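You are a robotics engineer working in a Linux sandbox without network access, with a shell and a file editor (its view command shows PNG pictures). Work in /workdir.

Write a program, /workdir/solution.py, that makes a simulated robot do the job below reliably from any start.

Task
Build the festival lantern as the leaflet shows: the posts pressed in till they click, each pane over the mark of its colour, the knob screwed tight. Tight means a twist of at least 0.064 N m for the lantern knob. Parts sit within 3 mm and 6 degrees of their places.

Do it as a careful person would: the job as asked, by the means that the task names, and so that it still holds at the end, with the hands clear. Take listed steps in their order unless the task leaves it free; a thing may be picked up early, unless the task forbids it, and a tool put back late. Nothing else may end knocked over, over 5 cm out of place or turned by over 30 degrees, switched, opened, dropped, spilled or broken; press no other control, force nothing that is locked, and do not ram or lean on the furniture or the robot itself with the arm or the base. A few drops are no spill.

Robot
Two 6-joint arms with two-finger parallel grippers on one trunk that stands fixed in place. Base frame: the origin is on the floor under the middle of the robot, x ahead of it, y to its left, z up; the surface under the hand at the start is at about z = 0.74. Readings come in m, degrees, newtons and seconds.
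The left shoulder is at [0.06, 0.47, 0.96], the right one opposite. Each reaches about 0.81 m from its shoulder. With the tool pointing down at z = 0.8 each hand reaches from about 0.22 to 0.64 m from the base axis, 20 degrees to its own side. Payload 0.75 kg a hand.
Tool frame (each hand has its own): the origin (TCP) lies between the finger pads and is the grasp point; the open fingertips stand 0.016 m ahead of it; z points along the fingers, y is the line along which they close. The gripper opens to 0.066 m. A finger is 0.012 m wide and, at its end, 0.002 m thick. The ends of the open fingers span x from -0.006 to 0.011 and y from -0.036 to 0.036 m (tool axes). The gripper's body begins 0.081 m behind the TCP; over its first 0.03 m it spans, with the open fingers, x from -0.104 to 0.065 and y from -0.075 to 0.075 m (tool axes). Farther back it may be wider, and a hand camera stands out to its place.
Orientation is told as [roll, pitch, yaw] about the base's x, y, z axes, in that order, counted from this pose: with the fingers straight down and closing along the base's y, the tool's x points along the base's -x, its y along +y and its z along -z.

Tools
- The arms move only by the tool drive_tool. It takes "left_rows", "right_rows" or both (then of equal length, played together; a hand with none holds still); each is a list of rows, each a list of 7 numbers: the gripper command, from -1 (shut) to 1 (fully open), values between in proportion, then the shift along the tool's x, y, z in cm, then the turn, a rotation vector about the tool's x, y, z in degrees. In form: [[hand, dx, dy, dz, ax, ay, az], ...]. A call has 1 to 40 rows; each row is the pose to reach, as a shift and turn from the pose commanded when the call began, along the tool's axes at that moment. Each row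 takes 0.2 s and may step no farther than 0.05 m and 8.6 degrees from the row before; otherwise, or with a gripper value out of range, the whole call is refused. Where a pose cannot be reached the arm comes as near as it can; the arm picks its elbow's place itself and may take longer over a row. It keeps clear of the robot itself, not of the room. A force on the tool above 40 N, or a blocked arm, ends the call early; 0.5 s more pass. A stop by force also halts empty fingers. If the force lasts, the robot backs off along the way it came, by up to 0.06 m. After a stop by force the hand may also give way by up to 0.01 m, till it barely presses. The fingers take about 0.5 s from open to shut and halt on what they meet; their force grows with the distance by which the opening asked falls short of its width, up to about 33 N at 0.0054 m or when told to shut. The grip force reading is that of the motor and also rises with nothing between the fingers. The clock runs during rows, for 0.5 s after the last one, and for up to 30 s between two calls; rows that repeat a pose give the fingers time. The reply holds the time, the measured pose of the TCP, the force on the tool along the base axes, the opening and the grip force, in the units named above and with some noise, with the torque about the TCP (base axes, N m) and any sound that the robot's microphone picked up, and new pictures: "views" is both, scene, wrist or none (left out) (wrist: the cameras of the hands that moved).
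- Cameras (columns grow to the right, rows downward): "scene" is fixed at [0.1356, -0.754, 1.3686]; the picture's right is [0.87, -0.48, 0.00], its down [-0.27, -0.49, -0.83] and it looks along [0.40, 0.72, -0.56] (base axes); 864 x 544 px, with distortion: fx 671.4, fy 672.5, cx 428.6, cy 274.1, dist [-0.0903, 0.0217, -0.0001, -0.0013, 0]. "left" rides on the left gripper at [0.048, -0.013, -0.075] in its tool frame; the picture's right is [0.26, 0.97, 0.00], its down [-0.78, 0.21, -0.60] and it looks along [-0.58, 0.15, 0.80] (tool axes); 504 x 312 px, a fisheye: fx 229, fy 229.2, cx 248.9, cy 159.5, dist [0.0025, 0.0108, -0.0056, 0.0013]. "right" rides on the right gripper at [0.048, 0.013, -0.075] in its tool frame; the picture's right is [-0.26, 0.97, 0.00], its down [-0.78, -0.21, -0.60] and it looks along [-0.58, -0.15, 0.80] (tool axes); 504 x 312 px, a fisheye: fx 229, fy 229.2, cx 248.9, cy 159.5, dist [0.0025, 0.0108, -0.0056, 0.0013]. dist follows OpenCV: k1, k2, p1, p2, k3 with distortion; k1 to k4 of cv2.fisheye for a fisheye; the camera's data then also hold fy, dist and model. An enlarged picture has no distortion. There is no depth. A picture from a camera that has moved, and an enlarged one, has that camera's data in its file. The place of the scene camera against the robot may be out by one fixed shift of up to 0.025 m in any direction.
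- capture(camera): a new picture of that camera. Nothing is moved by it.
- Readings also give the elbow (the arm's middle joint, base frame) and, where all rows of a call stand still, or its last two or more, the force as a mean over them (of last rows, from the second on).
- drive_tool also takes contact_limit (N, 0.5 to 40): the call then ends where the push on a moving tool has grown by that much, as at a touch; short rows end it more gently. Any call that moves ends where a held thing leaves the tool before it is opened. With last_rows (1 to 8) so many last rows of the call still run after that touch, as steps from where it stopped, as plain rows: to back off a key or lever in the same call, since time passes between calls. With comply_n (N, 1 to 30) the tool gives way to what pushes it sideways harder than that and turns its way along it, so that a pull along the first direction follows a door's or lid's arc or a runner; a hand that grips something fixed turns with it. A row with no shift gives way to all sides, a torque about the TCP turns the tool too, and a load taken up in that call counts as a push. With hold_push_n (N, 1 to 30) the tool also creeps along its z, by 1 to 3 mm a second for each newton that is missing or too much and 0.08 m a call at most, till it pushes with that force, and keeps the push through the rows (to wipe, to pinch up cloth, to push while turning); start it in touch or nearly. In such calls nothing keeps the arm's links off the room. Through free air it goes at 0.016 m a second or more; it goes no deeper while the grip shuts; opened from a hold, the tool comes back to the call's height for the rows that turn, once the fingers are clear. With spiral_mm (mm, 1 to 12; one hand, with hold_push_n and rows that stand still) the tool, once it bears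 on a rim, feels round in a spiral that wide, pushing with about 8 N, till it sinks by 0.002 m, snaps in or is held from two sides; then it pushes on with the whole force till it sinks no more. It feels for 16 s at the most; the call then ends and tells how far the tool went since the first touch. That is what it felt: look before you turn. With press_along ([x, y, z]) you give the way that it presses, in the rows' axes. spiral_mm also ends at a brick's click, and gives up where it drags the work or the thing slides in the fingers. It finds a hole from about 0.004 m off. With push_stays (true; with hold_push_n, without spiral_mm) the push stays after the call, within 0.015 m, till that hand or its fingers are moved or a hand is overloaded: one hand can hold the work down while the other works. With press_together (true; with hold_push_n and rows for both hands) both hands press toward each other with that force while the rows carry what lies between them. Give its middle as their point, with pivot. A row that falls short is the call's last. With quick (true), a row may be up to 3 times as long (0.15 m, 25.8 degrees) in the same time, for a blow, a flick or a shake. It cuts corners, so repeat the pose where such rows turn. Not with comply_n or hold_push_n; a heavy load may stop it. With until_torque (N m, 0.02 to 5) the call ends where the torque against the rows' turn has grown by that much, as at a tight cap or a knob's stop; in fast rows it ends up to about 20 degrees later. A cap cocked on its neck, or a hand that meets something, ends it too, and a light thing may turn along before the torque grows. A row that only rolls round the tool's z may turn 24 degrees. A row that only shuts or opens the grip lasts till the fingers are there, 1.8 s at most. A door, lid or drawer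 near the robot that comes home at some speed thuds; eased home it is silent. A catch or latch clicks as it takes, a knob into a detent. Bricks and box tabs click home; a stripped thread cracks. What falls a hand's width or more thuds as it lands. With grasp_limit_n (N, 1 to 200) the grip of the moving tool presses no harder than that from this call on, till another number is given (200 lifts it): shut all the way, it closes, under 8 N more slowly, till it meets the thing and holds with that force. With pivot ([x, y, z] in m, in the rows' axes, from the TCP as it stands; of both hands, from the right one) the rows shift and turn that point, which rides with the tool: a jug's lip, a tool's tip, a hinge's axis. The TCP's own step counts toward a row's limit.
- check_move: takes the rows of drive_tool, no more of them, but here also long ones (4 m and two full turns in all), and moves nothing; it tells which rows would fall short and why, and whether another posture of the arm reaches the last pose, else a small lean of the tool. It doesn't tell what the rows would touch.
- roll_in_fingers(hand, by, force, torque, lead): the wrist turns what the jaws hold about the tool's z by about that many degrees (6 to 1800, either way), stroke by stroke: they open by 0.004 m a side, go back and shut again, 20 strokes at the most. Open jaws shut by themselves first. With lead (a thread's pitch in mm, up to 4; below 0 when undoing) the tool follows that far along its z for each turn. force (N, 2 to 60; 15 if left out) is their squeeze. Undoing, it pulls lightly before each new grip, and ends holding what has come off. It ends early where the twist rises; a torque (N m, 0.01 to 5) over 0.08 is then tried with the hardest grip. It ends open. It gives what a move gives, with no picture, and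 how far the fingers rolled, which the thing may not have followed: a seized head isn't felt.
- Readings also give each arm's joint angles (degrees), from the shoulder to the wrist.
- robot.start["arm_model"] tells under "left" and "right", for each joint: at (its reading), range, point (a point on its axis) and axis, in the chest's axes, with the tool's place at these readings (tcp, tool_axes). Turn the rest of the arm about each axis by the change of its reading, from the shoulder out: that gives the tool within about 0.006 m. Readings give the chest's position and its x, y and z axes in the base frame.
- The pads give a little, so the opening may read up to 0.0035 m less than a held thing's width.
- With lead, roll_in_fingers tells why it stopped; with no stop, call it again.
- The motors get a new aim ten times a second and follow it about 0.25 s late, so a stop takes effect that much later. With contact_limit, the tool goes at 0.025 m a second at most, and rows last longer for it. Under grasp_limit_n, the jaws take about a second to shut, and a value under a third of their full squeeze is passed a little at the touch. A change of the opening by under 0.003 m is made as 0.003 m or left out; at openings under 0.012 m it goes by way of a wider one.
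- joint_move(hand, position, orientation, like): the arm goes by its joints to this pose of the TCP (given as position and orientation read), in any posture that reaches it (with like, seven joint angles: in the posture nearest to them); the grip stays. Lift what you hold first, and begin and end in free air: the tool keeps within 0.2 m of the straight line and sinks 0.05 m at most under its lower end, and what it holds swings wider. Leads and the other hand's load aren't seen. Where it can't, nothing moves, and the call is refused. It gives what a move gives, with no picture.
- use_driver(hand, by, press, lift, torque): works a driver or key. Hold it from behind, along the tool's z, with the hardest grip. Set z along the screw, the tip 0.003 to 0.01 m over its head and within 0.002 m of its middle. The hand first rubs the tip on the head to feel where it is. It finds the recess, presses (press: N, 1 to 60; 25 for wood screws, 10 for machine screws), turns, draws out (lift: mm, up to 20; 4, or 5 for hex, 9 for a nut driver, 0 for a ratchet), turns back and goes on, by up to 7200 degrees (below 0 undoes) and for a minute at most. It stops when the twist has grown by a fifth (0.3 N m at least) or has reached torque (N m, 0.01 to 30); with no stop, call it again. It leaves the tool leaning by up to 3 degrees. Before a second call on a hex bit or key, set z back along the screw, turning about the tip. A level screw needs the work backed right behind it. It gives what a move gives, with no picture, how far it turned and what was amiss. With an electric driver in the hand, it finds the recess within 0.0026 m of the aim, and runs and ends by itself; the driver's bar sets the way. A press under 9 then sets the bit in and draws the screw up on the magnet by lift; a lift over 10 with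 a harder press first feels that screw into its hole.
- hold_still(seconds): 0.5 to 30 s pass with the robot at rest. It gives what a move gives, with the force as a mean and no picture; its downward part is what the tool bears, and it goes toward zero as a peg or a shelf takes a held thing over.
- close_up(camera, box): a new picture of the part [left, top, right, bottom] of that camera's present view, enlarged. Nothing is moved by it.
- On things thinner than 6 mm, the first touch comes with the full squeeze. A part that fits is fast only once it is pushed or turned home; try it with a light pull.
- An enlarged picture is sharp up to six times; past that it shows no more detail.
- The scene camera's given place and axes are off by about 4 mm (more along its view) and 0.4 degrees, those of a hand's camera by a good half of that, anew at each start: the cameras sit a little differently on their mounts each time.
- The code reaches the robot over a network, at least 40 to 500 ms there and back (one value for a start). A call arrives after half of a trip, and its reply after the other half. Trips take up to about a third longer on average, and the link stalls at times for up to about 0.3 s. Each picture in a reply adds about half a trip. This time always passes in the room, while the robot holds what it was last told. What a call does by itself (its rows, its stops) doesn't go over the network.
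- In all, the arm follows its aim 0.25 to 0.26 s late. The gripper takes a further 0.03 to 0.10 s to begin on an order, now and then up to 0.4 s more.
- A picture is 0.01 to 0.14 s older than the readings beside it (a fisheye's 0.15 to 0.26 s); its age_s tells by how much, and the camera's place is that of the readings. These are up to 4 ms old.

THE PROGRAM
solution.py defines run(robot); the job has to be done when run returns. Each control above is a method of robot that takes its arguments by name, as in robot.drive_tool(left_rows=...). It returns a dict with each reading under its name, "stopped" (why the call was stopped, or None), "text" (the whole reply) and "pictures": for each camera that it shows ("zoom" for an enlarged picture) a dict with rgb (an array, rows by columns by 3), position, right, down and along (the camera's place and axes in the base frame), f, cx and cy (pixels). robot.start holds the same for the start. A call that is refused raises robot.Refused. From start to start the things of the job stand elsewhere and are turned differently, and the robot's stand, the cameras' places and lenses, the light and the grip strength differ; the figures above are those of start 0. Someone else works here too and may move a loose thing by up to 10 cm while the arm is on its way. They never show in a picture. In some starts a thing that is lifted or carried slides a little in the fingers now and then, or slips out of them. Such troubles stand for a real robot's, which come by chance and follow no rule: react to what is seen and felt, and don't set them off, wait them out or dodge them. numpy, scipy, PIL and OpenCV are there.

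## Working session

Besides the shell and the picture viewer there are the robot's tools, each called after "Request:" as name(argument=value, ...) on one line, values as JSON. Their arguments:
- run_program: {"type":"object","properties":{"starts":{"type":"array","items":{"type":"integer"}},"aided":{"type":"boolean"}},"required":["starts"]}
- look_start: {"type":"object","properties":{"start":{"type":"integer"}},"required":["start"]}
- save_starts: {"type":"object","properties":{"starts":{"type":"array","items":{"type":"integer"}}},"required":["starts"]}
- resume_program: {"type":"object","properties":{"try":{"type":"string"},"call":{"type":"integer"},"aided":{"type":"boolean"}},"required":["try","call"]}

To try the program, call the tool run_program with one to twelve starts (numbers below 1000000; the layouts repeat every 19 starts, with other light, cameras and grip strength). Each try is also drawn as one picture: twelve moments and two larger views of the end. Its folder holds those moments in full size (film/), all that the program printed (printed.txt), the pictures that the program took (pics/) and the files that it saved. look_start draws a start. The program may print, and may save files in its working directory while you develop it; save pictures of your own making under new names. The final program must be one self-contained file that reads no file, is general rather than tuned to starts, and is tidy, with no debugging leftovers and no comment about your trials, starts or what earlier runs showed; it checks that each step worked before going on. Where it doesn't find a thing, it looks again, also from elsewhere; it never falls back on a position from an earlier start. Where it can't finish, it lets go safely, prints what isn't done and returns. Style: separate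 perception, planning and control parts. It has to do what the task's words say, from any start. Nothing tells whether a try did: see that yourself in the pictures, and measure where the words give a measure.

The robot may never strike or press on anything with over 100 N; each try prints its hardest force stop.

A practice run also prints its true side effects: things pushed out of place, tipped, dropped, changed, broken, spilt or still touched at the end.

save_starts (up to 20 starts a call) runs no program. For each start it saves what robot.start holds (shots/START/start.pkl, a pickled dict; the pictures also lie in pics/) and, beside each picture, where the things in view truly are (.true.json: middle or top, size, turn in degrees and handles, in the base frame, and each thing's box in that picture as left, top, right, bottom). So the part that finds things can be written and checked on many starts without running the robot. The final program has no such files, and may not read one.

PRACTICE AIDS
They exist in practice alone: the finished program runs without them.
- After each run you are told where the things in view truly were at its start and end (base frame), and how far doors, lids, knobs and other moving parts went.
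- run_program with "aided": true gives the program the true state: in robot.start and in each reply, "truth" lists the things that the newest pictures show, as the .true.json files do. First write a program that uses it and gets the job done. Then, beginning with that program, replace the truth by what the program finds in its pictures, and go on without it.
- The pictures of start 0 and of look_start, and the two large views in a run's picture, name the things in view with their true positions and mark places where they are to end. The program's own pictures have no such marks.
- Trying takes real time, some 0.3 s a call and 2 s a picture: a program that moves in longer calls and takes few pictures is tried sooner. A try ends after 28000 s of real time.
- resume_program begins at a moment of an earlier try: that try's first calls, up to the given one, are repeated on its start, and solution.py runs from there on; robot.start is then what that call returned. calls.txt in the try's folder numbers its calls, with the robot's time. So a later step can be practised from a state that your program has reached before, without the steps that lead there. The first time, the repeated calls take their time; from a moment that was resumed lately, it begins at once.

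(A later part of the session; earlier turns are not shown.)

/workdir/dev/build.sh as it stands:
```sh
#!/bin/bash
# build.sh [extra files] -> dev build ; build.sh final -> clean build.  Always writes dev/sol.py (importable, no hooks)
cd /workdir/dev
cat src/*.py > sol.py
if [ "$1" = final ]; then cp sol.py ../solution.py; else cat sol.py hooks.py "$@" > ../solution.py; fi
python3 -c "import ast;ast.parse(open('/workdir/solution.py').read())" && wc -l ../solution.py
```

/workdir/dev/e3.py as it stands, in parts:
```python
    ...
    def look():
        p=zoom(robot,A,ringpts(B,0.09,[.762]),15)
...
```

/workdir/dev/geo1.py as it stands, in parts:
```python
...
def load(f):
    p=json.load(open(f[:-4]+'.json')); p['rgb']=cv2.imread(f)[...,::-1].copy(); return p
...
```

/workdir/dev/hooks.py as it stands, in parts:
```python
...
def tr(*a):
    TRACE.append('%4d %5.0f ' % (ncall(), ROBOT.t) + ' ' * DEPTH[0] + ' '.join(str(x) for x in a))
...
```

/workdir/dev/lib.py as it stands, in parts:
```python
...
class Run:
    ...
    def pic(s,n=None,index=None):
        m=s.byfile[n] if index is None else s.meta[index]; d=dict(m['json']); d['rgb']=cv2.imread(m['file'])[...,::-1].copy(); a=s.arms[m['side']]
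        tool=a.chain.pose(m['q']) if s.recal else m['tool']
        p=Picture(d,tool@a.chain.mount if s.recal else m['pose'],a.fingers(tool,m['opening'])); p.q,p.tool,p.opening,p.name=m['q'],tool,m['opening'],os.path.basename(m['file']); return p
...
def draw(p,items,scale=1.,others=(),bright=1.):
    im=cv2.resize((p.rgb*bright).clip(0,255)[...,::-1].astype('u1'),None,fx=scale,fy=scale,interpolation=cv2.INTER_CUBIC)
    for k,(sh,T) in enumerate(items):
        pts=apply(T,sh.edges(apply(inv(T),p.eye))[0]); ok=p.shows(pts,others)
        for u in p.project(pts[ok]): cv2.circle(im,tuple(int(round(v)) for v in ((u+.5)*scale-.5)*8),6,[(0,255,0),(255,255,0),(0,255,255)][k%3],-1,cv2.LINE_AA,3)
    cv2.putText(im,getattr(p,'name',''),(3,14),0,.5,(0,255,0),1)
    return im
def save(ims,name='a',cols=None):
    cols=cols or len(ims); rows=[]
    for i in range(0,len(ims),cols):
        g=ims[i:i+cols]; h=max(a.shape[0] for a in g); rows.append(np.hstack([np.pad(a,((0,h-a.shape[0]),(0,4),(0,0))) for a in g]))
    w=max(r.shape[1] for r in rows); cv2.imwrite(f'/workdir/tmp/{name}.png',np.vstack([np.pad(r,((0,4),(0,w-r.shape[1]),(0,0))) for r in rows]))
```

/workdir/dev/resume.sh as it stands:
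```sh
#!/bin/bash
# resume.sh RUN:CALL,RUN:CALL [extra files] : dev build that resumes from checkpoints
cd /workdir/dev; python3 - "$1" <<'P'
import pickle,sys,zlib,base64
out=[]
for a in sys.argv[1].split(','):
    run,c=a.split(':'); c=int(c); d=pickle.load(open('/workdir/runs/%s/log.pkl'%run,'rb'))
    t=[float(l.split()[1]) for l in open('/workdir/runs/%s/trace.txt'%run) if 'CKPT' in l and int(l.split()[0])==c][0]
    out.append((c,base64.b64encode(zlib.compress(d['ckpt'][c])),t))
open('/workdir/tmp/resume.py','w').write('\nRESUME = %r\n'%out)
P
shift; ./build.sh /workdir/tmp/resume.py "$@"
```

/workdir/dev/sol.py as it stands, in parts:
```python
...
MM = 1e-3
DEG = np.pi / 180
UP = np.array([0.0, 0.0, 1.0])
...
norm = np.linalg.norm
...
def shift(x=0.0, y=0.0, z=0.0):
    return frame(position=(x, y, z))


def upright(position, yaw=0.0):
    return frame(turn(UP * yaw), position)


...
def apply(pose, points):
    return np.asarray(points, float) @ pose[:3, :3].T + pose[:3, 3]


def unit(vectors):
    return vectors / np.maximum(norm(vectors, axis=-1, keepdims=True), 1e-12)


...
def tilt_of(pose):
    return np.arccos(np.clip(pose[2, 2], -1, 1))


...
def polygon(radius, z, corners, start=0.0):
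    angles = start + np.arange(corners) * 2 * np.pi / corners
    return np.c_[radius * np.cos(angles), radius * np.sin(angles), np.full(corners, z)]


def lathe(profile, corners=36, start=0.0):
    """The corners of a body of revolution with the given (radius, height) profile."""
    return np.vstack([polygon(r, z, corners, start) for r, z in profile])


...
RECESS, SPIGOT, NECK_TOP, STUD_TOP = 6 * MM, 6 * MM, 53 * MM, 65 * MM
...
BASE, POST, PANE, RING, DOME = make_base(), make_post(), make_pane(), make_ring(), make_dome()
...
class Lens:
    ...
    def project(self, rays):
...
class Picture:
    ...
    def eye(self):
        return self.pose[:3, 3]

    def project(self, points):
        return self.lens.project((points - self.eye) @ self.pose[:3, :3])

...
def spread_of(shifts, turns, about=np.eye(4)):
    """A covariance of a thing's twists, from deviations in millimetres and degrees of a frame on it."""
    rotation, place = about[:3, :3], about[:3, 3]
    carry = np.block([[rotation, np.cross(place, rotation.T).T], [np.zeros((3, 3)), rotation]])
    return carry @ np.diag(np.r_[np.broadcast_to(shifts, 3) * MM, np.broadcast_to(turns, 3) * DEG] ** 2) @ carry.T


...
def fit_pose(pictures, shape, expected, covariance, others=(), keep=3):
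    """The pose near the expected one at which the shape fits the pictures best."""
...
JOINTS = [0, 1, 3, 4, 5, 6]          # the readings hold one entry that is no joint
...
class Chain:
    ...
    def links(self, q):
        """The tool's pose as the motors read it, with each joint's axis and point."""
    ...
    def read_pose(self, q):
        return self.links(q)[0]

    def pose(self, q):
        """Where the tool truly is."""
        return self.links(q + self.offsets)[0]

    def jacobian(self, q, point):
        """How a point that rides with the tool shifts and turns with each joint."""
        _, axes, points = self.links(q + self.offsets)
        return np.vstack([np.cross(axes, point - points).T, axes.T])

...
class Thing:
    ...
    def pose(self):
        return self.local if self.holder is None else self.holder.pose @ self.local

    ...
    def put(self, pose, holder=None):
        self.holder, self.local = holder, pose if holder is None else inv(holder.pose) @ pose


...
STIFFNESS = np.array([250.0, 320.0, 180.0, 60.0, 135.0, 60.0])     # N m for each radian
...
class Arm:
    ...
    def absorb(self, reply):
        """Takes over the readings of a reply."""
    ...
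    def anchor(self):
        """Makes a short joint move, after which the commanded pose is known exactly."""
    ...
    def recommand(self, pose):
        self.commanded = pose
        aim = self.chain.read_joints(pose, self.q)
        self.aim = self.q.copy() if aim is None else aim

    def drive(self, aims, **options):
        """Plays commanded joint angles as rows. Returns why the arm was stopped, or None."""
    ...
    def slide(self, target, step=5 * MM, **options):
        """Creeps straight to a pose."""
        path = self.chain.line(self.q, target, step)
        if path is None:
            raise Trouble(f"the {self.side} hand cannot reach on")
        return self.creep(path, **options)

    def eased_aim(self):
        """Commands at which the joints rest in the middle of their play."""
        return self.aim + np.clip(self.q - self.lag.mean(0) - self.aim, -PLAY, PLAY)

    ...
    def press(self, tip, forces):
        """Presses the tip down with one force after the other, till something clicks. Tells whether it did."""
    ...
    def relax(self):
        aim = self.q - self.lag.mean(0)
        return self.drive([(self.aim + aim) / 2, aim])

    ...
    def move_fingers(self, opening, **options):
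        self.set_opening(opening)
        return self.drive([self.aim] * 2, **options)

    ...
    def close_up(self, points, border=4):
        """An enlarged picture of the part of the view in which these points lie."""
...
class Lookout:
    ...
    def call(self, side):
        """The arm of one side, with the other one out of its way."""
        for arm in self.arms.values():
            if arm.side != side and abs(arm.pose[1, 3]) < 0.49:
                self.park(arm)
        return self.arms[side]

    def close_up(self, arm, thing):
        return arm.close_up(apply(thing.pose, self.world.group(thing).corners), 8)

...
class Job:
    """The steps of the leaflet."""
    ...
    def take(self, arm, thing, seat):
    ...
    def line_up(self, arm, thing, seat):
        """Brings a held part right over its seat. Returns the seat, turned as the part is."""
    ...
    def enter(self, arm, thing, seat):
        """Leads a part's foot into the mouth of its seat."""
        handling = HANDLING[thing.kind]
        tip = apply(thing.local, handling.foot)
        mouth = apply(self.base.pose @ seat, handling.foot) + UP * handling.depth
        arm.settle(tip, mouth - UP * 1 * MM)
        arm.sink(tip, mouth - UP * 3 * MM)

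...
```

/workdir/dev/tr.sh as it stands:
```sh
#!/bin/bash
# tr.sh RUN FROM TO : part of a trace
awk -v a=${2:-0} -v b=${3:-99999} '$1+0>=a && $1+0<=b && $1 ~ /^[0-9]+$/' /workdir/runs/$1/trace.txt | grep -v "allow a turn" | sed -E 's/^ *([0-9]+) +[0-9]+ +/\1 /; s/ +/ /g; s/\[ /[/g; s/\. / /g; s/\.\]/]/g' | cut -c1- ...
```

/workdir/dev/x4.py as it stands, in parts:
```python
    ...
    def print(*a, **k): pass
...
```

View /workdir/tmp/a.png

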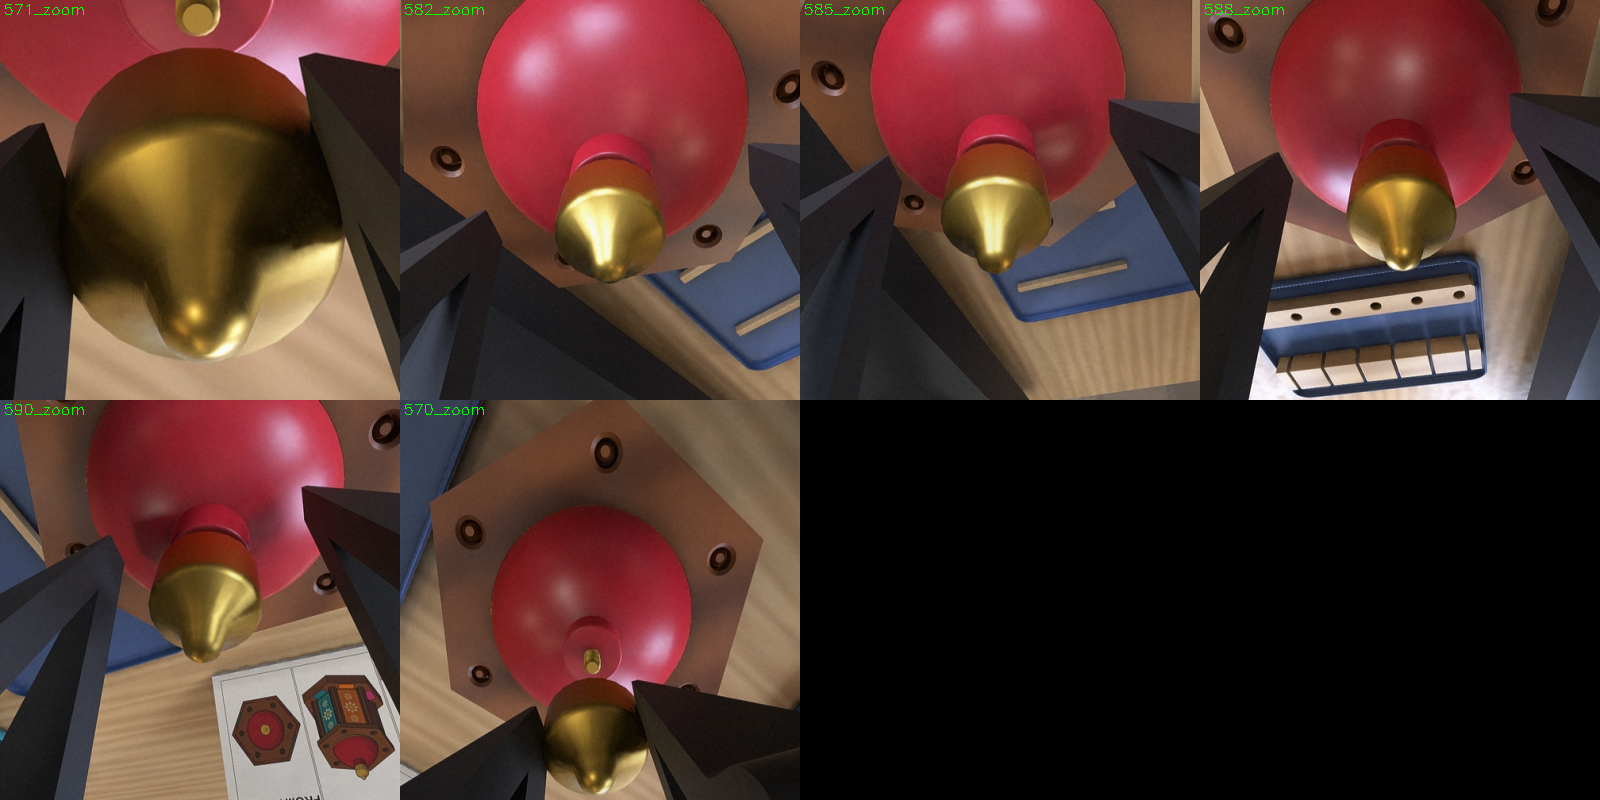

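```bash
cd /workdir && cat dev/fits.py; sed -n 1,80p dev/lib.py; python3 - <<'E'
import pickle
d=pickle.load(open('runs/015_start1/log.pkl','rb'))
for p in d['pics']: print(p['call'],p['pose'][:3,3].round(4),p['f'])
E
ls runs/015_start1/pics | head -30
```

```text
# fits.py RUN n1 n2 ... : overlays of fits -> tmp/a.png
from lib import *
r=Run(sys.argv[1]); ims=[]
for n in sys.argv[2:]:
    raw=n.endswith('r'); f=r.fits[int(n.rstrip('r'))]; p=r.pic(index=f['index'][0]); p.name+=' #%s %.2f'%(n,f['share'])
    ims.append(draw(p,[] if raw else [(Group([(SHAPES[k],T) for k,T in f['members']]),f['pose'])],1.2 if len(sys.argv)<6 else .9 if len(sys.argv)<11 else .72,[(SHAPES[k],T) for k,T in f['others'] if k],1.15))
save(ims,cols=min(len(ims),4 if len(ims)<9 else 5))
import pickle,json,glob,os,sys,time
from sol import *
np.set_printoptions(suppress=True,precision=2,linewidth=200)
class Fake: pass
class Run:
    def __init__(s,folder,recal=False):
        s.folder=folder if os.path.isdir(folder) else '/workdir/runs/'+folder
        d=pickle.load(open(s.folder+'/log.pkl','rb')); s.log,s.meta,s.moves,s.notes,s.fits=d['log'],d['pics'],d['moves'],d['notes'],d.get('fits')
        s.files=[f for f in sorted(glob.glob(s.folder+'/pics/*.png'),key=lambda f:int(os.path.basename(f).split('_')[0])) if not os.path.basename(f).startswith('000_')]
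        st=dict(s.log[0][2])
        if 'arm_model' not in st or 'left' not in st['pictures'] or 'right' not in st['pictures']: st=pickle.load(open('/workdir/shots/%d/start.pkl'%(int(s.folder.split('start')[-1].split('_')[0])%19),'rb'))
        for c in st['pictures']: st['pictures'][c]['rgb']=np.zeros((312,504,3))
        r=Fake(); r.start=st; s.arms={k:Arm(r,k) for k in ('left','right')}
        s.recal=recal
        for n in s.notes:
            if isinstance(n[0],str) and n[0]=='cal':
                for k,(o,m) in n[1].items(): s.arms[k].chain.offsets,s.arms[k].chain.mount=o,m
        s.byfile={}
        js=[json.load(open(f[:-4]+'.json')) for f in s.files]; j=0
        for m in s.meta:
            for k in range(j,len(js)):
                if abs(js[k]['f']-m['f'])<1e-6 and abs(js[k]['cx']-m['cx'])<1e-6 and norm(np.array(js[k]['position'])-m['position'])<1e-6:
                    m['file']=s.files[k]; m['json']=js[k]; j=k+1; s.byfile[int(os.path.basename(s.files[k]).split('_')[0])]=m; break
    def pic(s,n=None,index=None):
        m=s.byfile[n] if index is None else s.meta[index]; d=dict(m['json']); d['rgb']=cv2.imread(m['file'])[...,::-1].copy(); a=s.arms[m['side']]
        tool=a.chain.pose(m['q']) if s.recal else m['tool']
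        p=Picture(d,tool@a.chain.mount if s.recal else m['pose'],a.fingers(tool,m['opening'])); p.q,p.tool,p.opening,p.name=m['q'],tool,m['opening'],os.path.basename(m['file']); return p
def ray(p,uv):
    m=(np.array(uv,float)-p.lens.centre)/p.lens.focal
    if p.lens.fisheye is not None:
        m=least_squares(lambda a:p.lens.project(np.r_[unit(a)*np.sin(norm(a)),np.cos(norm(a))])-uv,m).x
        return p.pose[:3,:3]@np.r_[unit(m)*np.sin(norm(m)),np.cos(norm(m))]
    return unit(p.pose[:3,:3]@np.r_[m,1])
def on_z(p,uv,z):
    d=ray(p,uv); return p.eye+d*(z-p.eye[2])/d[2]
def tri(obs):
    A=0;b=0
    for p,uv in obs:
        d=ray(p,uv); M=np.eye(3)-np.outer(d,d); A=A+M; b=b+M@p.eye
    x=np.linalg.solve(A,b); return x,[round(norm(np.cross(x-p.eye,ray(p,uv)))*1e3,2) for p,uv in obs]
def ortho(p,o,ex,ey,xr,yr,px,grid=5):
    xs=np.arange(xr[0],xr[1],1/px); ys=np.arange(yr[1],yr[0],-1/px); X,Y=np.meshgrid(xs,ys)
    P=np.array(o)+X[...,None]*1e-3*np.array(ex)+Y[...,None]*1e-3*np.array(ey)
    im=cv2.remap(p.rgb,p.project(P).astype('f4'),None,cv2.INTER_CUBIC).clip(0,255).astype('u1')[...,::-1].copy()
    if grid:
        ov=im.copy()
        for x in range(int(np.ceil(xr[0]/grid))*grid,int(xr[1])+1,grid): u=int(round((x-xr[0])*px)); cv2.line(ov,(u,0),(u,len(ys)),(255,255,255)); cv2.putText(im,str(x),(u+2,12),0,.4,(0,255,255)); cv2.putText(ov,str(x),(u+2,12),0,.4,(0,255,255))
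        for y in range(int(np.ceil(yr[0]/grid))*grid,int(yr[1])+1,grid): v=int(round((yr[1]-y)*px)); cv2.line(ov,(0,v),(len(xs),v),(255,255,255)); cv2.putText(im,str(y),(2,v-2),0,.4,(0,255,255)); cv2.putText(ov,str(y),(2,v-2),0,.4,(0,255,255))
        im=cv2.addWeighted(im,.7,ov,.3,0)
    return im
def side(p,o,xr,yr,px,grid=5):
    d=unit((np.array(o)-p.eye)*[1,1,0]); return ortho(p,o,np.cross(d,UP),UP,xr,yr,px,grid)
def draw(p,items,scale=1.,others=(),bright=1.):
    im=cv2.resize((p.rgb*bright).clip(0,255)[...,::-1].astype('u1'),None,fx=scale,fy=scale,interpolation=cv2.INTER_CUBIC)
    for k,(sh,T) in enumerate(items):
        pts=apply(T,sh.edges(apply(inv(T),p.eye))[0]); ok=p.shows(pts,others)
        for u in p.project(pts[ok]): cv2.circle(im,tuple(int(round(v)) for v in ((u+.5)*scale-.5)*8),6,[(0,255,0),(255,255,0),(0,255,255)][k%3],-1,cv2.LINE_AA,3)
    cv2.putText(im,getattr(p,'name',''),(3,14),0,.5,(0,255,0),1)
    return im
def save(ims,name='a',cols=None):
    cols=cols or len(ims); rows=[]
    for i in range(0,len(ims),cols):
        g=ims[i:i+cols]; h=max(a.shape[0] for a in g); rows.append(np.hstack([np.pad(a,((0,h-a.shape[0]),(0,4),(0,0))) for a in g]))
    w=max(r.shape[1] for r in rows); cv2.imwrite(f'/workdir/tmp/{name}.png',np.vstack([np.pad(r,((0,4),(0,w-r.shape[1]),(0,0))) for r in rows]))
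506 [ 0.3189 -0.4074  0.8794] 1603.0
514 [ 0.3184 -0.4118  0.8628] 1359.2
516 [ 0.2827 -0.0422  1.0777] 514.8
517 [ 0.2827 -0.0422  1.0777] 1375.7
527 [0.3579 0.0227 1.0142] 490.2
529 [0.3411 0.0354 0.9975] 412.5
531 [ 0.3223 -0.0576  1.0037] 434.1
533 [0.2801 0.0122 0.9997] 427.9
558_zoom.json
558_zoom.png
560_zoom.json
560_zoom.png
568_zoom.json
568_zoom.png
570_zoom.json
570_zoom.png
571_zoom.json
571_zoom.png
582_zoom.json
582_zoom.png
585_zoom.json
585_zoom.png
588_zoom.json
588_zoom.png
590_zoom.json
590_zoom.png
```

```bash
cd /workdir/dev && cat > m10.py <<'E'
from lib import *
r=Run('015_start1'); ims=[]
for n,c in ((570,(.324,-.0115)),(585,(.324,-.0115)),(590,(.323,-.0105))):
    p=r.pic(n)
    f=fit_pose([p],RING,upright((*c,.8665),-30*DEG),spread_of(3,(1,1,3)),[(DOME,shift(*c,.871))]); print(n,f.share,f.pose[:3,3]*1e3,tilt_of(f.pose)/DEG)
    o=apply(f.pose,(0,0,0.005))
    d=unit((o-p.eye)*[1,1,0]); print('elev',np.arctan2(p.eye[2]-o[2]-.055,norm((o-p.eye)[:2]))/DEG)
    im=draw(p,[(DOME,shift(*o))],2.0,bright=1.3)
    for rr,z,col in ((11.4,53,(0,255,0)),(11.4,58,(255,255,0)),(12,58,(0,255,255)),(2.9,65,(255,0,255))):
        for u in p.project(o+polygon(rr*MM,z*MM,60)): cv2.circle(im,tuple(int(round(v)) for v in ((u+.5)*2-.5)*8),6,col,-1,cv2.LINE_AA,3)
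    u=(p.project(o+UP*.055)*2).astype(int); ims.append(cv2.resize(im[max(u[1]-150,0):u[1]+150,u[0]-130:u[0]+130],None,fx=2,fy=2))
save(ims)
E
python3 m10.py
```

```text
570 0.8754876712276988 [324.19 -11.13 865.96] 0.09292298991598638
elev 71.15084100518241
585 0.7489114110536579 [323.43 -11.13 866.17] 0.06336520240484672
elev 55.10487690750633
590 0.7342571124505098 [323.05  -9.99 865.93] 0.19795379768167934
elev 56.72793664268051
```

View /workdir/tmp/a.png

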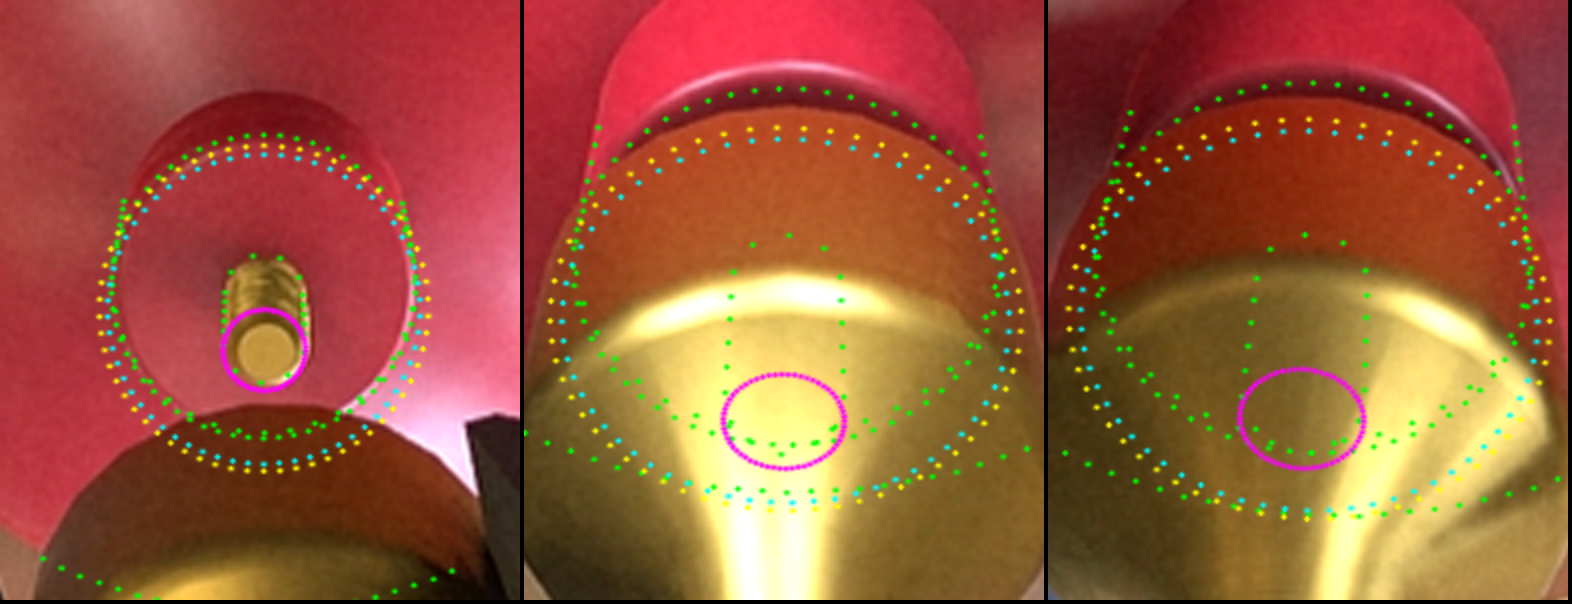

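```bash
cd /workdir
cat > dev/x_knob.py <<'E'

def _roll(arm, angle, step=22 * DEG, **options):
    count = int(np.ceil(abs(angle - arm.aim[5]) / step))
    turns = np.linspace(0, angle - arm.aim[5], count + 1)[1:]
    sense = np.sign(arm.chain.links(arm.aim)[1][5] @ arm.commanded[:3, 2])
    reply = arm.robot.drive_tool(**{arm.side + '_rows': [[arm.grip, 0, 0, 0, 0, 0, float(sense * t / DEG)] for t in turns]}, **options)
    arm.absorb(reply)
    tr('roll aim %.1f q %.2f' % (angle / DEG, arm.q[5] / DEG), 'sense', sense, 'T', reply['right_ft_torque'], 'F', reply['right_force'], 'tcp', arm.pose[:3, 3] * 1e3, 'op %.1f' % (arm.opening * 1e3),
       [(t['name'][8:], t['centre'], t['yaw'], t['tilt']) for t in (ROBOT.truth or []) if t['name'][8:] in ('knob', 'dome', 'crown ring')])
    if reply['stopped']:
        arm.recommand(arm.measured); tr(reply['text'][-300:])
    else:
        arm.aim = np.r_[arm.aim[:5], angle]; arm.commanded = arm.chain.read_pose(arm.aim)
    return reply['stopped']

def _set_knob(self):
    arm = self.look.call("right")
    seat = self.dome.local @ shift(z=STUD_TOP - 2 * MM)
    self.take(arm, self.knob, seat)
    seat = self.line_up(arm, self.knob, seat)
    self.enter(arm, self.knob, seat)
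    arm.press(apply(self.knob.local, [0, 0, 0]), [2])
    tr('knob', self.knob.position * 1e3, 'dome', self.dome.position * 1e3, arm.chain.limits[5] / DEG)
    sense = np.sign(arm.chain.links(arm.aim)[1][5] @ arm.commanded[:3, 2])
    for i, force in enumerate([8] * 9):
        start = arm.aim.copy()
        push = -arm.chain.jacobian(arm.q, arm.pose[:3, 3])[2] * force / STIFFNESS
        arm.drive([start + push * s for s in (.33, .66, 1)])
        tr('pushed', arm.pose[:3, 3] * 1e3, arm.reply['right_force'], arm.reply['right_ft_torque'])
        mid = (arm.aim[5] + sense * 165 * DEG) / 2
        stopped = _roll(arm, mid, 15 * DEG, until_torque=0.1) or _roll(arm, sense * 165 * DEG, 15 * DEG, until_torque=0.1)
        arm.relax()
        arm.move_fingers(0.036)
        _roll(arm, -sense * 165 * DEG)
        arm.close_up(apply(self.dome.pose, lathe([(0.03, 0.03), (0.03, 0.09)])))
        arm.move_fingers(0)
    arm.move_fingers(0.05)
    self.knob.put(self.dome.pose @ shift(z=NECK_TOP), self.base)
    arm.slide(shift(z=0.04) @ arm.pose)
Job.set_knob = _set_knob
E
dev/resume.sh 013_start1:504 x_knob.py
```

```text
1968 ../solution.py
```

Request:
resume_program(try="013_start1", call=504, aided=true)

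```text
start 1: the program ran to its end; ended at 1053 s after 94 calls; force stops 0; side effects: none; picture: runs/016_start1/film.png
truly, at the start (base frame, m): lantern base middle [0.367, 0.059, 0.751], turned 34.0 degrees; electric candle middle [0.48, -0.152, 0.773], turned 18.0 degrees; pink lantern pane middle [0.398, 0.374, 0.796], turned -84.0 degrees; orange lantern pane middle [0.261, 0.36, 0.796], turned -84.0 degrees; teal lantern pane middle [0.444, 0.378, 0.796], turned -84.0 degrees; pink lantern pane middle [0.49, 0.383, 0.796], turned -84.0 degrees; orange lantern pane middle [0.352, 0.369, 0.796], turned -84.0 degrees; teal lantern pane middle [0.307, 0.364, 0.796], turned -84.0 degrees; lantern crown ring middle [0.312, -0.24, 0.757], turned -90.0 degrees; lantern dome middle [0.457, -0.282, 0.777], turned 27.0 degrees; lantern post middle [0.273, 0.241, 0.81], turned -84.0 degrees; lantern post middle [0.318, 0.245, 0.81], turned -84.0 degrees; lantern post middle [0.364, 0.25, 0.81], turned -84.0 degrees; lantern post middle [0.41, 0.254, 0.81], turned -84.0 degrees; lantern post middle [0.456, 0.259, 0.81], turned -84.0 degrees; lantern post middle [0.501, 0.263, 0.81], turned -84.0 degrees
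truly, at the end (base frame, m): lantern base middle [0.324, -0.015, 0.751], turned -150.0 degrees; orange lantern pane middle [0.35, -0.061, 0.814], turned -150.0 degrees; teal lantern pane middle [0.27, -0.015, 0.814], turned -90.0 degrees; pink lantern pane middle [0.35, 0.032, 0.814], turned -29.0 degrees; orange lantern pane middle [0.297, 0.032, 0.814], turned -150.0 degrees; lantern crown ring middle [0.323, -0.015, 0.873], turned -30.0 degrees; lantern dome middle [0.322, -0.014, 0.904], turned 13.0 degrees; lantern post middle [0.27, 0.016, 0.813], turned 30.0 degrees; lantern post middle [0.324, 0.047, 0.813], turned 31.0 degrees; lantern post middle [0.27, -0.046, 0.813], turned 30.0 degrees; lantern post middle [0.377, 0.016, 0.813], turned 29.0 degrees; lantern post middle [0.324, -0.077, 0.813], turned 30.0 degrees; lantern post middle [0.377, -0.046, 0.813], turned 89.0 degrees; lantern knob middle [0.322, -0.014, 0.938], turned -41.0 degrees; blue post tray middle [0.381, 0.326, 0.753], turned -84.0 degrees; teal t-shirt middle [0.611, -0.502, 0.772], its own corners (two of the hem, then the upper outer ends) [[0.615, -0.581, 0.741], [0.607, -0.509, 0.741], [0.709, -0.453, 0.741], [0.534, -0.557, 0.741]], the middle of its top edge [0.633, -0.418, 0.745], 20% lying open
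left to do 0 []
real 821 s pics 13 cpu 5
```

```bash
cd /workdir && W=330 dev/tr.sh 016_start1 518 640 | sed 's/sense [-.0-9]* //; s/crown ring/r/'
```

```text
518 creep 11 miss [-0.4 -0.8 -1.3 -0.1 0.2 0 ] F [4.7 6.1 1 ] op 23.0
518 > enter right knob
519 settle miss 0.51 calls 1 wl -0.28 q [60 38 52 -2 92 -11]
520 sink [0.5 0.3 1.8] F [0.8 -0.8 1.4]
522 press False calls 2
522 knob [323.8 -11.5 930.8] dome [324 -10.7 871.3] [-168 168]
523 pushed [323.1 -13 952.8] [-2.2, -3.8, 1.6] [0.19, -0.05, 0.02]
524 roll aim 77.1 q 76.67 T [0.15, 0.03, -0.01] F [1.1, 3.9, 2.6] tcp [321.3 -11.5 952.3] op 23.0 [('r', [0.324, -0.014, 0.873], -30.0, 0), ('dome', [0.323, -0.016, 0.904], 55.0, 0), ('knob', [0.323, -0.015, 0.944], -87.0, 0)]
525 roll aim 165.0 q 164.34 T [0.0, 0.19, -0.01] F [3.0, 5.2, 5.5] tcp [323.2 -11.3 952 ] op 23.0 [('r', [0.324, -0.015, 0.873], -31.0, 0), ('dome', [0.323, -0.017, 0.904], 54.0, 0), ('knob', [0.323, -0.017, 0.944], -176.0, 0)]
527 move_fingers op 36.3 f 0
528 roll aim -165.0 q -164.65 T [0.04, -0.07, 0.0] F [-0.8, -0.1, -0.6] tcp [323.8 -10.7 953.2] op 36.3 [('r', [0.324, -0.015, 0.873], -31.0, 0), ('dome', [0.323, -0.016, 0.904], 55.0, 0), ('knob', [0.323, -0.016, 0.944], -176.0, 0)]
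530 move_fingers op 23.0 f 34
531 pushed [323.9 -10.9 953.2] [1.4, 0.0, 5.3] [0.17, -0.09, -0.03]
532 roll aim 0.0 q -0.41 T [0.18, 0.07, 0.04] F [-2.0, -1.6, 2.1] tcp [321.7 -11.5 952.8] op 23.0 [('r', [0.323, -0.015, 0.873], -31.0, 0), ('dome', [0.323, -0.014, 0.904], 54.0, 0), ('knob', [0.323, -0.014, 0.944], 20.0, 0)]
533 roll aim 165.0 q 164.37 T [0.11, 0.11, 0.03] F [0.7, 1.5, 3.8] tcp [322.6 -11.5 952.2] op 23.0 [('r', [0.323, -0.015, 0.873], -31.0, 0), ('dome', [0.322, -0.016, 0.904], 50.0, 0), ('knob', [0.322, -0.016, 0.943], -145.0, 0)]
535 move_fingers op 36.3 f 0
536 roll aim -165.0 q -164.74 T [-0.02, -0.02, 0.02] F [0.0, 1.3, 0.5] tcp [323.3 -11.5 953.4] op 36.3 [('r', [0.323, -0.015, 0.873], -31.0, 0), ('dome', [0.323, -0.016, 0.904], 50.0, 0), ('knob', [0.323, -0.016, 0.943], -145.0, 0)]
538 move_fingers op 23.4 f 33
539 pushed [323.7 -11.2 953.4] [1.3, 3.4, 9.5] [-0.01, -0.09, -0.04]
540 roll aim 0.0 q -0.72 T [0.13, 0.17, 0.03] F [-2.7, -4.5, 3.4] tcp [320.9 -12.6 953.2] op 23.4 [('r', [0.323, -0.015, 0.873], -31.0, 0), ('dome', [0.322, -0.015, 0.904], 50.0, 0), ('knob', [0.322, -0.014, 0.942], 51.0, 0)]
541 roll aim 165.0 q 164.50 T [0.12, 0.17, 0.02] F [-0.1, -0.8, 4.9] tcp [322.7 -11.7 952.3] op 23.4 [('r', [0.323, -0.015, 0.873], -30.0, 0), ('dome', [0.322, -0.017, 0.904], 48.0, 0), ('knob', [0.322, -0.017, 0.942], -114.0, 0)]
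543 move_fingers op 36.3 f 0
544 roll aim -165.0 q -164.70 T [-0.09, 0.04, 0.01] F [2.7, 4.5, 0.5] tcp [323.6 -10.9 951.6] op 36.3 [('r', [0.323, -0.015, 0.873], -30.0, 0), ('dome', [0.322, -0.017, 0.904], 48.0, 0), ('knob', [0.322, -0.017, 0.942], -114.0, 0)]
546 move_fingers op 23.4 f 34
547 pushed [324.1 -11.7 951.6] [1.1, 1.1, 4.1] [0.18, -0.01, -0.02]
548 roll aim 0.0 q -0.75 T [0.04, 0.17, 0.01] F [1.5, 2.0, 4.0] tcp [321.3 -12.3 951.2] op 23.4 [('r', [0.323, -0.015, 0.873], -30.0, 0), ('dome', [0.323, -0.014, 0.904], 47.0, 0), ('knob', [0.323, -0.013, 0.942], 82.0, 0)]
549 roll aim 165.0 q 164.63 T [0.09, -0.04, 0.01] F [1.1, 1.7, 1.4] tcp [323.3 -11.9 950.8] op 23.4 [('r', [0.323, -0.016, 0.873], -30.0, 0), ('dome', [0.323, -0.017, 0.904], 41.0, 1), ('knob', [0.322, -0.018, 0.942], -83.0, 1)]
551 move_fingers op 35.5 f 0
552 roll aim -165.0 q -164.66 T [0.0, 0.0, -0.05] F [0.4, 0.0, -1.1] tcp [323.4 -11.6 950.6] op 35.5 [('r', [0.323, -0.016, 0.873], -30.0, 0), ('dome', [0.323, -0.017, 0.904], 41.0, 0), ('knob', [0.323, -0.017, 0.941], -83.0, 0)]
554 move_fingers op 23.8 f 33
555 pushed [324.4 -11.6 951.1] [0.7, 1.5, 8.9] [0.17, 0.02, 0.0]
556 roll aim 0.0 q -0.50 T [0.21, 0.13, 0.0] F [-2.4, -2.3, 2.6] tcp [322.6 -12.5 950.5] op 23.8 [('r', [0.323, -0.015, 0.873], -30.0, 0), ('dome', [0.323, -0.014, 0.904], 41.0, 0), ('knob', [0.323, -0.014, 0.941], 112.0, 0)]
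557 roll aim 165.0 q 164.46 T [0.13, 0.14, -0.01] F [-0.3, 1.6, 4.0] tcp [322.6 -11.7 949.8] op 23.8 [('r', [0.323, -0.016, 0.873], -30.0, 0), ('dome', [0.322, -0.017, 0.904], 38.0, 0), ('knob', [0.322, -0.017, 0.94], -53.0, 0)]
559 move_fingers op 35.9 f 0
560 roll aim -165.0 q -164.77 T [0.04, -0.05, 0.04] F [-1.6, -1.6, -1.1] tcp [323.1 -11.1 951.3] op 35.9 [('r', [0.323, -0.016, 0.873], -30.0, 0), ('dome', [0.322, -0.017, 0.904], 38.0, 0), ('knob', [0.322, -0.017, 0.94], -53.0, 0)]
562 move_fingers op 23.4 f 33
563 pushed [323.2 -11.8 951.3] [1.0, 1.0, 4.3] [0.17, -0.02, -0.01]
564 roll aim 0.0 q -0.36 T [0.1, 0.11, 0.01] F [-1.1, -1.0, 3.9] tcp [321.3 -12.5 950.7] op 23.4 [('r', [0.323, -0.015, 0.873], -30.0, 0), ('dome', [0.322, -0.014, 0.904], 37.0, 0), ('knob', [0.322, -0.014, 0.94], 142.0, 0)]
565 roll aim 165.0 q 164.22 T [0.13, 0.16, 0.01] F [2.7, 3.8, 6.9] tcp [322.7 -11.2 949.8] op 23.4 [('r', [0.323, -0.016, 0.873], -30.0, 0), ('dome', [0.322, -0.017, 0.904], 35.0, 0), ('knob', [0.322, -0.017, 0.939], -24.0, 0)]
567 move_fingers op 36.3 f 0
568 roll aim -165.0 q -164.56 T [-0.04, 0.01, -0.01] F [1.8, 3.9, 0.6] tcp [323.1 -10.5 950.1] op 36.3 [('r', [0.323, -0.016, 0.873], -30.0, 0), ('dome', [0.322, -0.017, 0.904], 35.0, 0), ('knob', [0.322, -0.017, 0.939], -25.0, 0)]
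570 move_fingers op 23.0 f 33
571 pushed [323.3 -11 949.8] [3.3, 4.5, 4.8] [0.15, 0.11, 0.02]
572 roll aim -0.0 q -0.65 T [-0.04, -0.01, 0.0] F [1.1, 0.2, 8.2] tcp [322.1 -12.1 949 ] op 23.0 [('r', [0.323, -0.015, 0.873], -31.0, 0), ('dome', [0.323, -0.013, 0.904], 35.0, 0), ('knob', [0.323, -0.013, 0.939], 171.0, 0)]
573 roll aim 165.0 q 164.44 T [0.13, -0.04, 0.0] F [0.2, 0.8, 1.9] tcp [322.3 -11.3 949 ] op 23.0 [('r', [0.323, -0.016, 0.873], -30.0, 0), ('dome', [0.322, -0.017, 0.904], 33.0, 0), ('knob', [0.322, -0.018, 0.939], 6.0, 0)]
575 move_fingers op 36.3 f 0
576 roll aim -165.0 q -164.56 T [0.03, -0.03, 0.03] F [0.8, 0.1, -0.4] tcp [323.5 -10.4 950.6] op 36.3 [('r', [0.323, -0.016, 0.873], -30.0, 0), ('dome', [0.322, -0.017, 0.904], 33.0, 0), ('knob', [0.322, -0.017, 0.938], 6.0, 0)]
578 move_fingers op 23.0 f 33
579 pushed [324 -10.8 950.1] [-0.3, 0.6, 4.6] [0.1, 0.08, -0.03]
580 ! drive_tool {'stopped': 'stopped in row 5 (right hand): the torque grew by the amount asked; the commanded pose is now the measured one', 'stopped in row 5 (right hand)': 'the torque grew by the amount asked; the commanded pose is now the measured one'}
580 roll aim -0.0 q -117.87 T [-0.06, 0.03, -0.06] F [2.1, 3.2, 1.2] tcp [325.2 -11.7 950 ] op 23.0 [('r', [0.323, -0.015, 0.873], -30.0, 0), ('dome', [0.322, -0.015, 0.904], 13.0, 0), ('knob', [0.322, -0.015, 0.938], -41.0, 0)]
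580 176, -0.2689, 1.1589]
582 move_fingers op 36.3 f 0
583 roll aim -165.0 q -164.78 T [-0.03, 0.02, 0.01] F [1.1, 2.7, -0.4] tcp [324.7 -11.1 953.6] op 36.3 [('r', [0.323, -0.015, 0.873], -30.0, 0), ('dome', [0.322, -0.016, 0.904], 13.0, 0), ('knob', [0.322, -0.016, 0.938], -41.0, 0)]
585 move_fingers op 0.0 f 25
586 pushed [326.1 -10.9 962.2] [-0.2, -0.6, 1.6] [0.05, -0.03, 0.01]
587 roll aim -0.0 q -0.58 T [-0.07, 0.0, 0.0] F [1.1, -0.8, 2.1] tcp [328.8 -14.8 959.1] op 0.0 [('r', [0.323, -0.016, 0.873], -30.0, 0), ('dome', [0.32, -0.014, 0.906], 17.0, 3), ('knob', [0.318, -0.014, 0.941], -38.0, 3)]
588 roll aim 165.0 q 164.36 T [-0.01, -0.04, 0.02] F [0.0, -2.0, 1.6] tcp [327.1 -13.8 958.3] op 0.0 [('r', [0.323, -0.014, 0.873], -30.0, 0), ('dome', [0.32, -0.006, 0.913], 18.0, 12), ('knob', [0.319, 0.001, 0.947], -35.0, 12)]
590 move_fingers op 35.9 f 0
591 roll aim -165.0 q -164.57 T [0.07, -0.01, -0.03] F [0.0, 0.9, 0.5] tcp [326.3 -10.5 973.1] op 35.9 [('r', [0.323, -0.015, 0.873], -30.0, 0), ('dome', [0.322, -0.014, 0.904], 13.0, 0), ('knob', [0.322, -0.014, 0.938], -41.0, 0)]
593 move_fingers op 0.0 f 26
594 move_fingers op 49.9 f 0
595 creep 9 miss [1 0.4 13.4 1.3 -0.8 0.1] F [-2.9 -6.3 -2.3] op 49.9
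595 CKPT the knob
595 > park left
596 go [354.6 520.3 1045.3] [-8 -10 104 -2 83 1]
596 > park right
598 go [359.6 -519.3 1043.6] [-9 -10 104 -2 87 -0]
```

```bash
cd /workdir/dev && cat > m11.py <<'E'
from lib import *
r=Run('016_start1')
for i,(n,k,rep) in enumerate(r.log):
    c=504+i
    if 574<=c<=598 and n=='drive_tool':
        rows=k.get('right_rows')
        if rows: print(c,rep['t'],len(rows),np.round(rows[-1],2),'q',np.array(rep['right_joint angles'])[JOINTS],np.array(rep['right_position'])*1e3,rep['right_force'],rep['stopped'] and 'STOP')
print(r.log[580-504][2]['text'][-900:])
E
python3 m11.py
```

```text
574 1005.8 2 [-1.    0.2   0.05 -1.01 -0.37  1.37 -0.35] q [ 60.2  38.3  53.5  -1.8  90.5 164.6] [325.6 -18.1 949.4] [0.9, 1.0, 0.9] None
575 1007.0 2 [ 0.09 -0.   -0.    0.   -0.    0.    0.  ] q [ 60.2  38.3  53.5  -1.8  90.5 164.6] [325.7 -18.2 949.4] [0.8, 0.6, -0.5] None
576 1010.6 15 [   0.09    0.      0.      0.      0.      0.   -329.64] q [  60.2   38.3   53.2   -1.9   90.6 -164.5] [326.7 -17.4 951.1] [0.8, 0.1, -0.4] None
578 1012.1 2 [-1.  0.  0.  0.  0.  0.  0.] q [  60.2   38.3   53.2   -1.9   90.6 -164.8] [326.8 -17.5 951.1] [0.1, -0.6, 0.4] None
579 1013.3 3 [-1.   -0.25  0.04  1.09 -0.4  -1.46 -0.05] q [  60.1   38.2   53.4   -1.9   90.4 -165. ] [327.2 -17.8 950.6] [-0.3, 0.6, 4.6] None
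580 1015.2 12 [ -1.   0.   0.   0.   0.   0. 165.] q [  60.    38.3   53.4   -1.9   90.5 -117.8] [328.4 -18.7 950.5] [2.1, 3.2, 1.2] STOP
581 1016.3 2 [-1.    0.09 -0.15 -1.5   1.51  0.87  0.23] q [  60.    38.3   53.4   -1.8   90.7 -117.8] [327.9 -19.3 950.7] [0.3, 1.0, -2.4] None
582 1017.5 2 [ 0.09  0.    0.    0.    0.    0.   -0.  ] q [  60.    38.1   53.3   -1.8   90.7 -117.8] [327.6 -18.7 952.2] [0.4, -0.4, -1.4] None
583 1018.8 3 [  0.09   0.     0.     0.     0.     0.   -47.33] q [  60.    37.9   53.3   -1.8   90.5 -164.8] [327.9 -18.1 954.1] [1.1, 2.7, -0.4] None
585 1020.4 2 [-1. -0.  0.  0. -0.  0.  0.] q [  60.    37.1   52.6   -2.    90.6 -165. ] [329.6 -16.9 965.2] [0.3, -1.6, 0.6] None
586 1021.6 3 [-1.   -0.27  0.04  1.1  -0.41 -1.5  -0.05] q [  60.    37.1   53.1   -2.1   90.5 -165.1] [329.3 -17.9 962.6] [-0.2, -0.6, 1.6] None
587 1024.8 12 [ -1.   0.   0.   0.   0.   0. 165.] q [59.6 37.4 53.1 -2.2 91.  -0.5] [331.9 -21.8 959.6] [1.1, -0.8, 2.1] None
588 1028.2 12 [ -1.   0.   0.   0.   0.   0. 165.] q [ 59.7  37.5  53.1  -2.1  91.  164.4] [330.3 -20.8 958.8] [0.0, -2.0, 1.6] None
589 1029.3 2 [-1.    0.02  0.34 -1.92 -0.76  1.89 -0.15] q [ 59.7  37.3  52.6  -2.2  91.1 164.4] [331.7 -20.1 963. ] [2.8, 4.6, 1.0] None
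590 1030.5 2 [ 0.09  0.    0.   -0.   -0.   -0.    0.  ] q [ 59.1  36.7  52.3  -2.4  91.4 164.5] [337.  -23.1 970.6] [0.1, -3.6, 0.0] None
591 1034.2 15 [   0.09    0.      0.      0.      0.      0.   -329.56] q [  60.    36.5   52.1   -2.1   91.2 -164.5] [329.5 -17.5 973.5] [0.0, 0.9, 0.5] None
593 1035.6 2 [-1. -0.  0.  0.  0.  0. -0.] q [  60.    36.5   52.2   -2.2   91.2 -164.8] [329.9 -17.7 973.5] [1.0, 3.8, 1.4] None
594 1036.8 2 [ 0.52 -0.    0.    0.    0.    0.   -0.  ] q [  60.    36.5   52.2   -2.2   91.2 -164.8] [329.9 -17.6 973.5] [1.7, 3.9, 1.5] None
595 1039.5 10 [ 0.52  0.24  0.12 -5.12  0.42  1.39  0.39] q [  60.    36.9   41.2   -2.2  100.2 -165. ] [ 330.6  -17.5 1026.7] [-2.9, -6.3, -2.3] None
597 1048.5 36 [  0.52 -23.32  26.9   -2.26  -3.34   0.88 161.46] q [ 19.7  -9.4 103.5  -1.7  85.2 -43.5] [ 355.1 -370.7 1045. ] [3.2, 1.0, 1.6] None
598 1052.5 17 [ 0.52 13.47 -7.43  0.12 -0.75  2.25 72.06] q [ -9.8 -10.6 104.5  -1.3  86.8  -1.2] [ 354.9 -525.6 1045.6] [-2.0, 0.9, -1.2] None
t: 1015.2
left_position: [0.3651, 0.5218, 1.0472]
left_orientation: [2.3, -2.7, 8.6]
left_force: [-0.6, -0.1, -1.2]
left_ft_torque: [0.06, -0.08, -0.02]
left_gripper_width: 0.0242
left_grasp_force: 0.1
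left_joint angles: [-8.1, -11.1, 0.0, 104.7, -2.3, 83.7, 0.7]
left_elbow: [0.0611, 0.47, 1.266]
right_position: [0.3284, -0.0187, 0.9505]
right_orientation: [2.7, 0.6, 177.8]
right_force: [2.1, 3.2, 1.2]
right_ft_torque: [-0.06, 0.03, -0.06]
right_gripper_width: 0.023
right_grasp_force: 32.8
right_joint angles: [60.0, 38.3, 0.0, 53.4, -1.9, 90.5, -117.8]
right_elbow: [0.176, -0.2689, 1.1589]
right joints allow a turn about the tool's z of: [290.0, -50.0]
chest position: [-0.0002, 0.0003, 0.96]
chest axes: [[1.0, 0.0, 0.0], [0.0, 1.0, 0.0], [0.0, 0.0, 1.0]]
stopped in row 5 (right hand): the torque grew by the amount asked; the commanded pose is now the measured one
```

```bash
cd /workdir
python3 - <<'E'
s=open('/workdir/dev/x_knob.py').read()
s=s.replace("arm.recommand(arm.measured); tr(reply['text'][-300:])","arm.recommand(arm.chain.read_pose(arm.q - arm.lag.mean(0)))")
s=s.replace("'sense', sense, 'T', reply['right_ft_torque'],","'Tz %.3f' % (np.array(reply['right_ft_torque']) @ arm.measured[:3, 2]),")
s=s.replace("(t['name'][8:], t['centre'], t['yaw'], t['tilt'])","(t['centre'][2], t['yaw'])")
a=s.index("    for i, force in enumerate"); b=s.index("Job.set_knob =")
s=s[:a]+'''    def stroke(force, torque, step, span):
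        start = arm.eased_aim()
        push = -arm.chain.jacobian(arm.q, arm.pose[:3, 3])[2] * force / STIFFNESS
        arm.drive([start + push * s for s in (.33, .66, 1)])
        tr('pushed', force, torque, arm.pose[:3, 3] * 1e3, arm.reply['right_force'])
        stopped = _roll(arm, min(arm.aim[5] + span * DEG, 165 * DEG), step * DEG, until_torque=torque)
        arm.relax()
        arm.move_fingers(0.036)
        _roll(arm, -165 * DEG)
        arm.move_fingers(0)
        return stopped
    for i in range(10):
        if stroke(8, .1, 15, 330): break
    arm.move_fingers(0.036); arm.close_up(apply(self.dome.pose, lathe([(0.03, 0.03), (0.03, 0.09)]))); arm.move_fingers(0)
    for force, torque in ((8, .07), (8, .1), (8, .14), (8, .2), (13, .14), (13, .2), (13, .28), (18, .28), (18, .4)):
        stroke(force, torque, 4, 48)
    arm.move_fingers(0.05)
    self.knob.put(self.dome.pose @ shift(z=NECK_TOP), self.base)
    arm.slide(shift(z=0.04) @ arm.pose)
    arm.slide(shift(z=-0.01) @ arm.pose)
    arm.anchor(); tr('anchored', arm.pose[:3, 3] * 1e3, (arm.q - arm.aim) / DEG * 10)
    arm.slide(shift(z=0.01) @ arm.pose)
    arm.slide(shift(z=-0.01) @ arm.pose)
'''+s[b:]
open('/workdir/dev/x_knob.py','w').write(s)
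E
dev/resume.sh 013_start1:504 x_knob.py
```

```text
1976 ../solution.py
```

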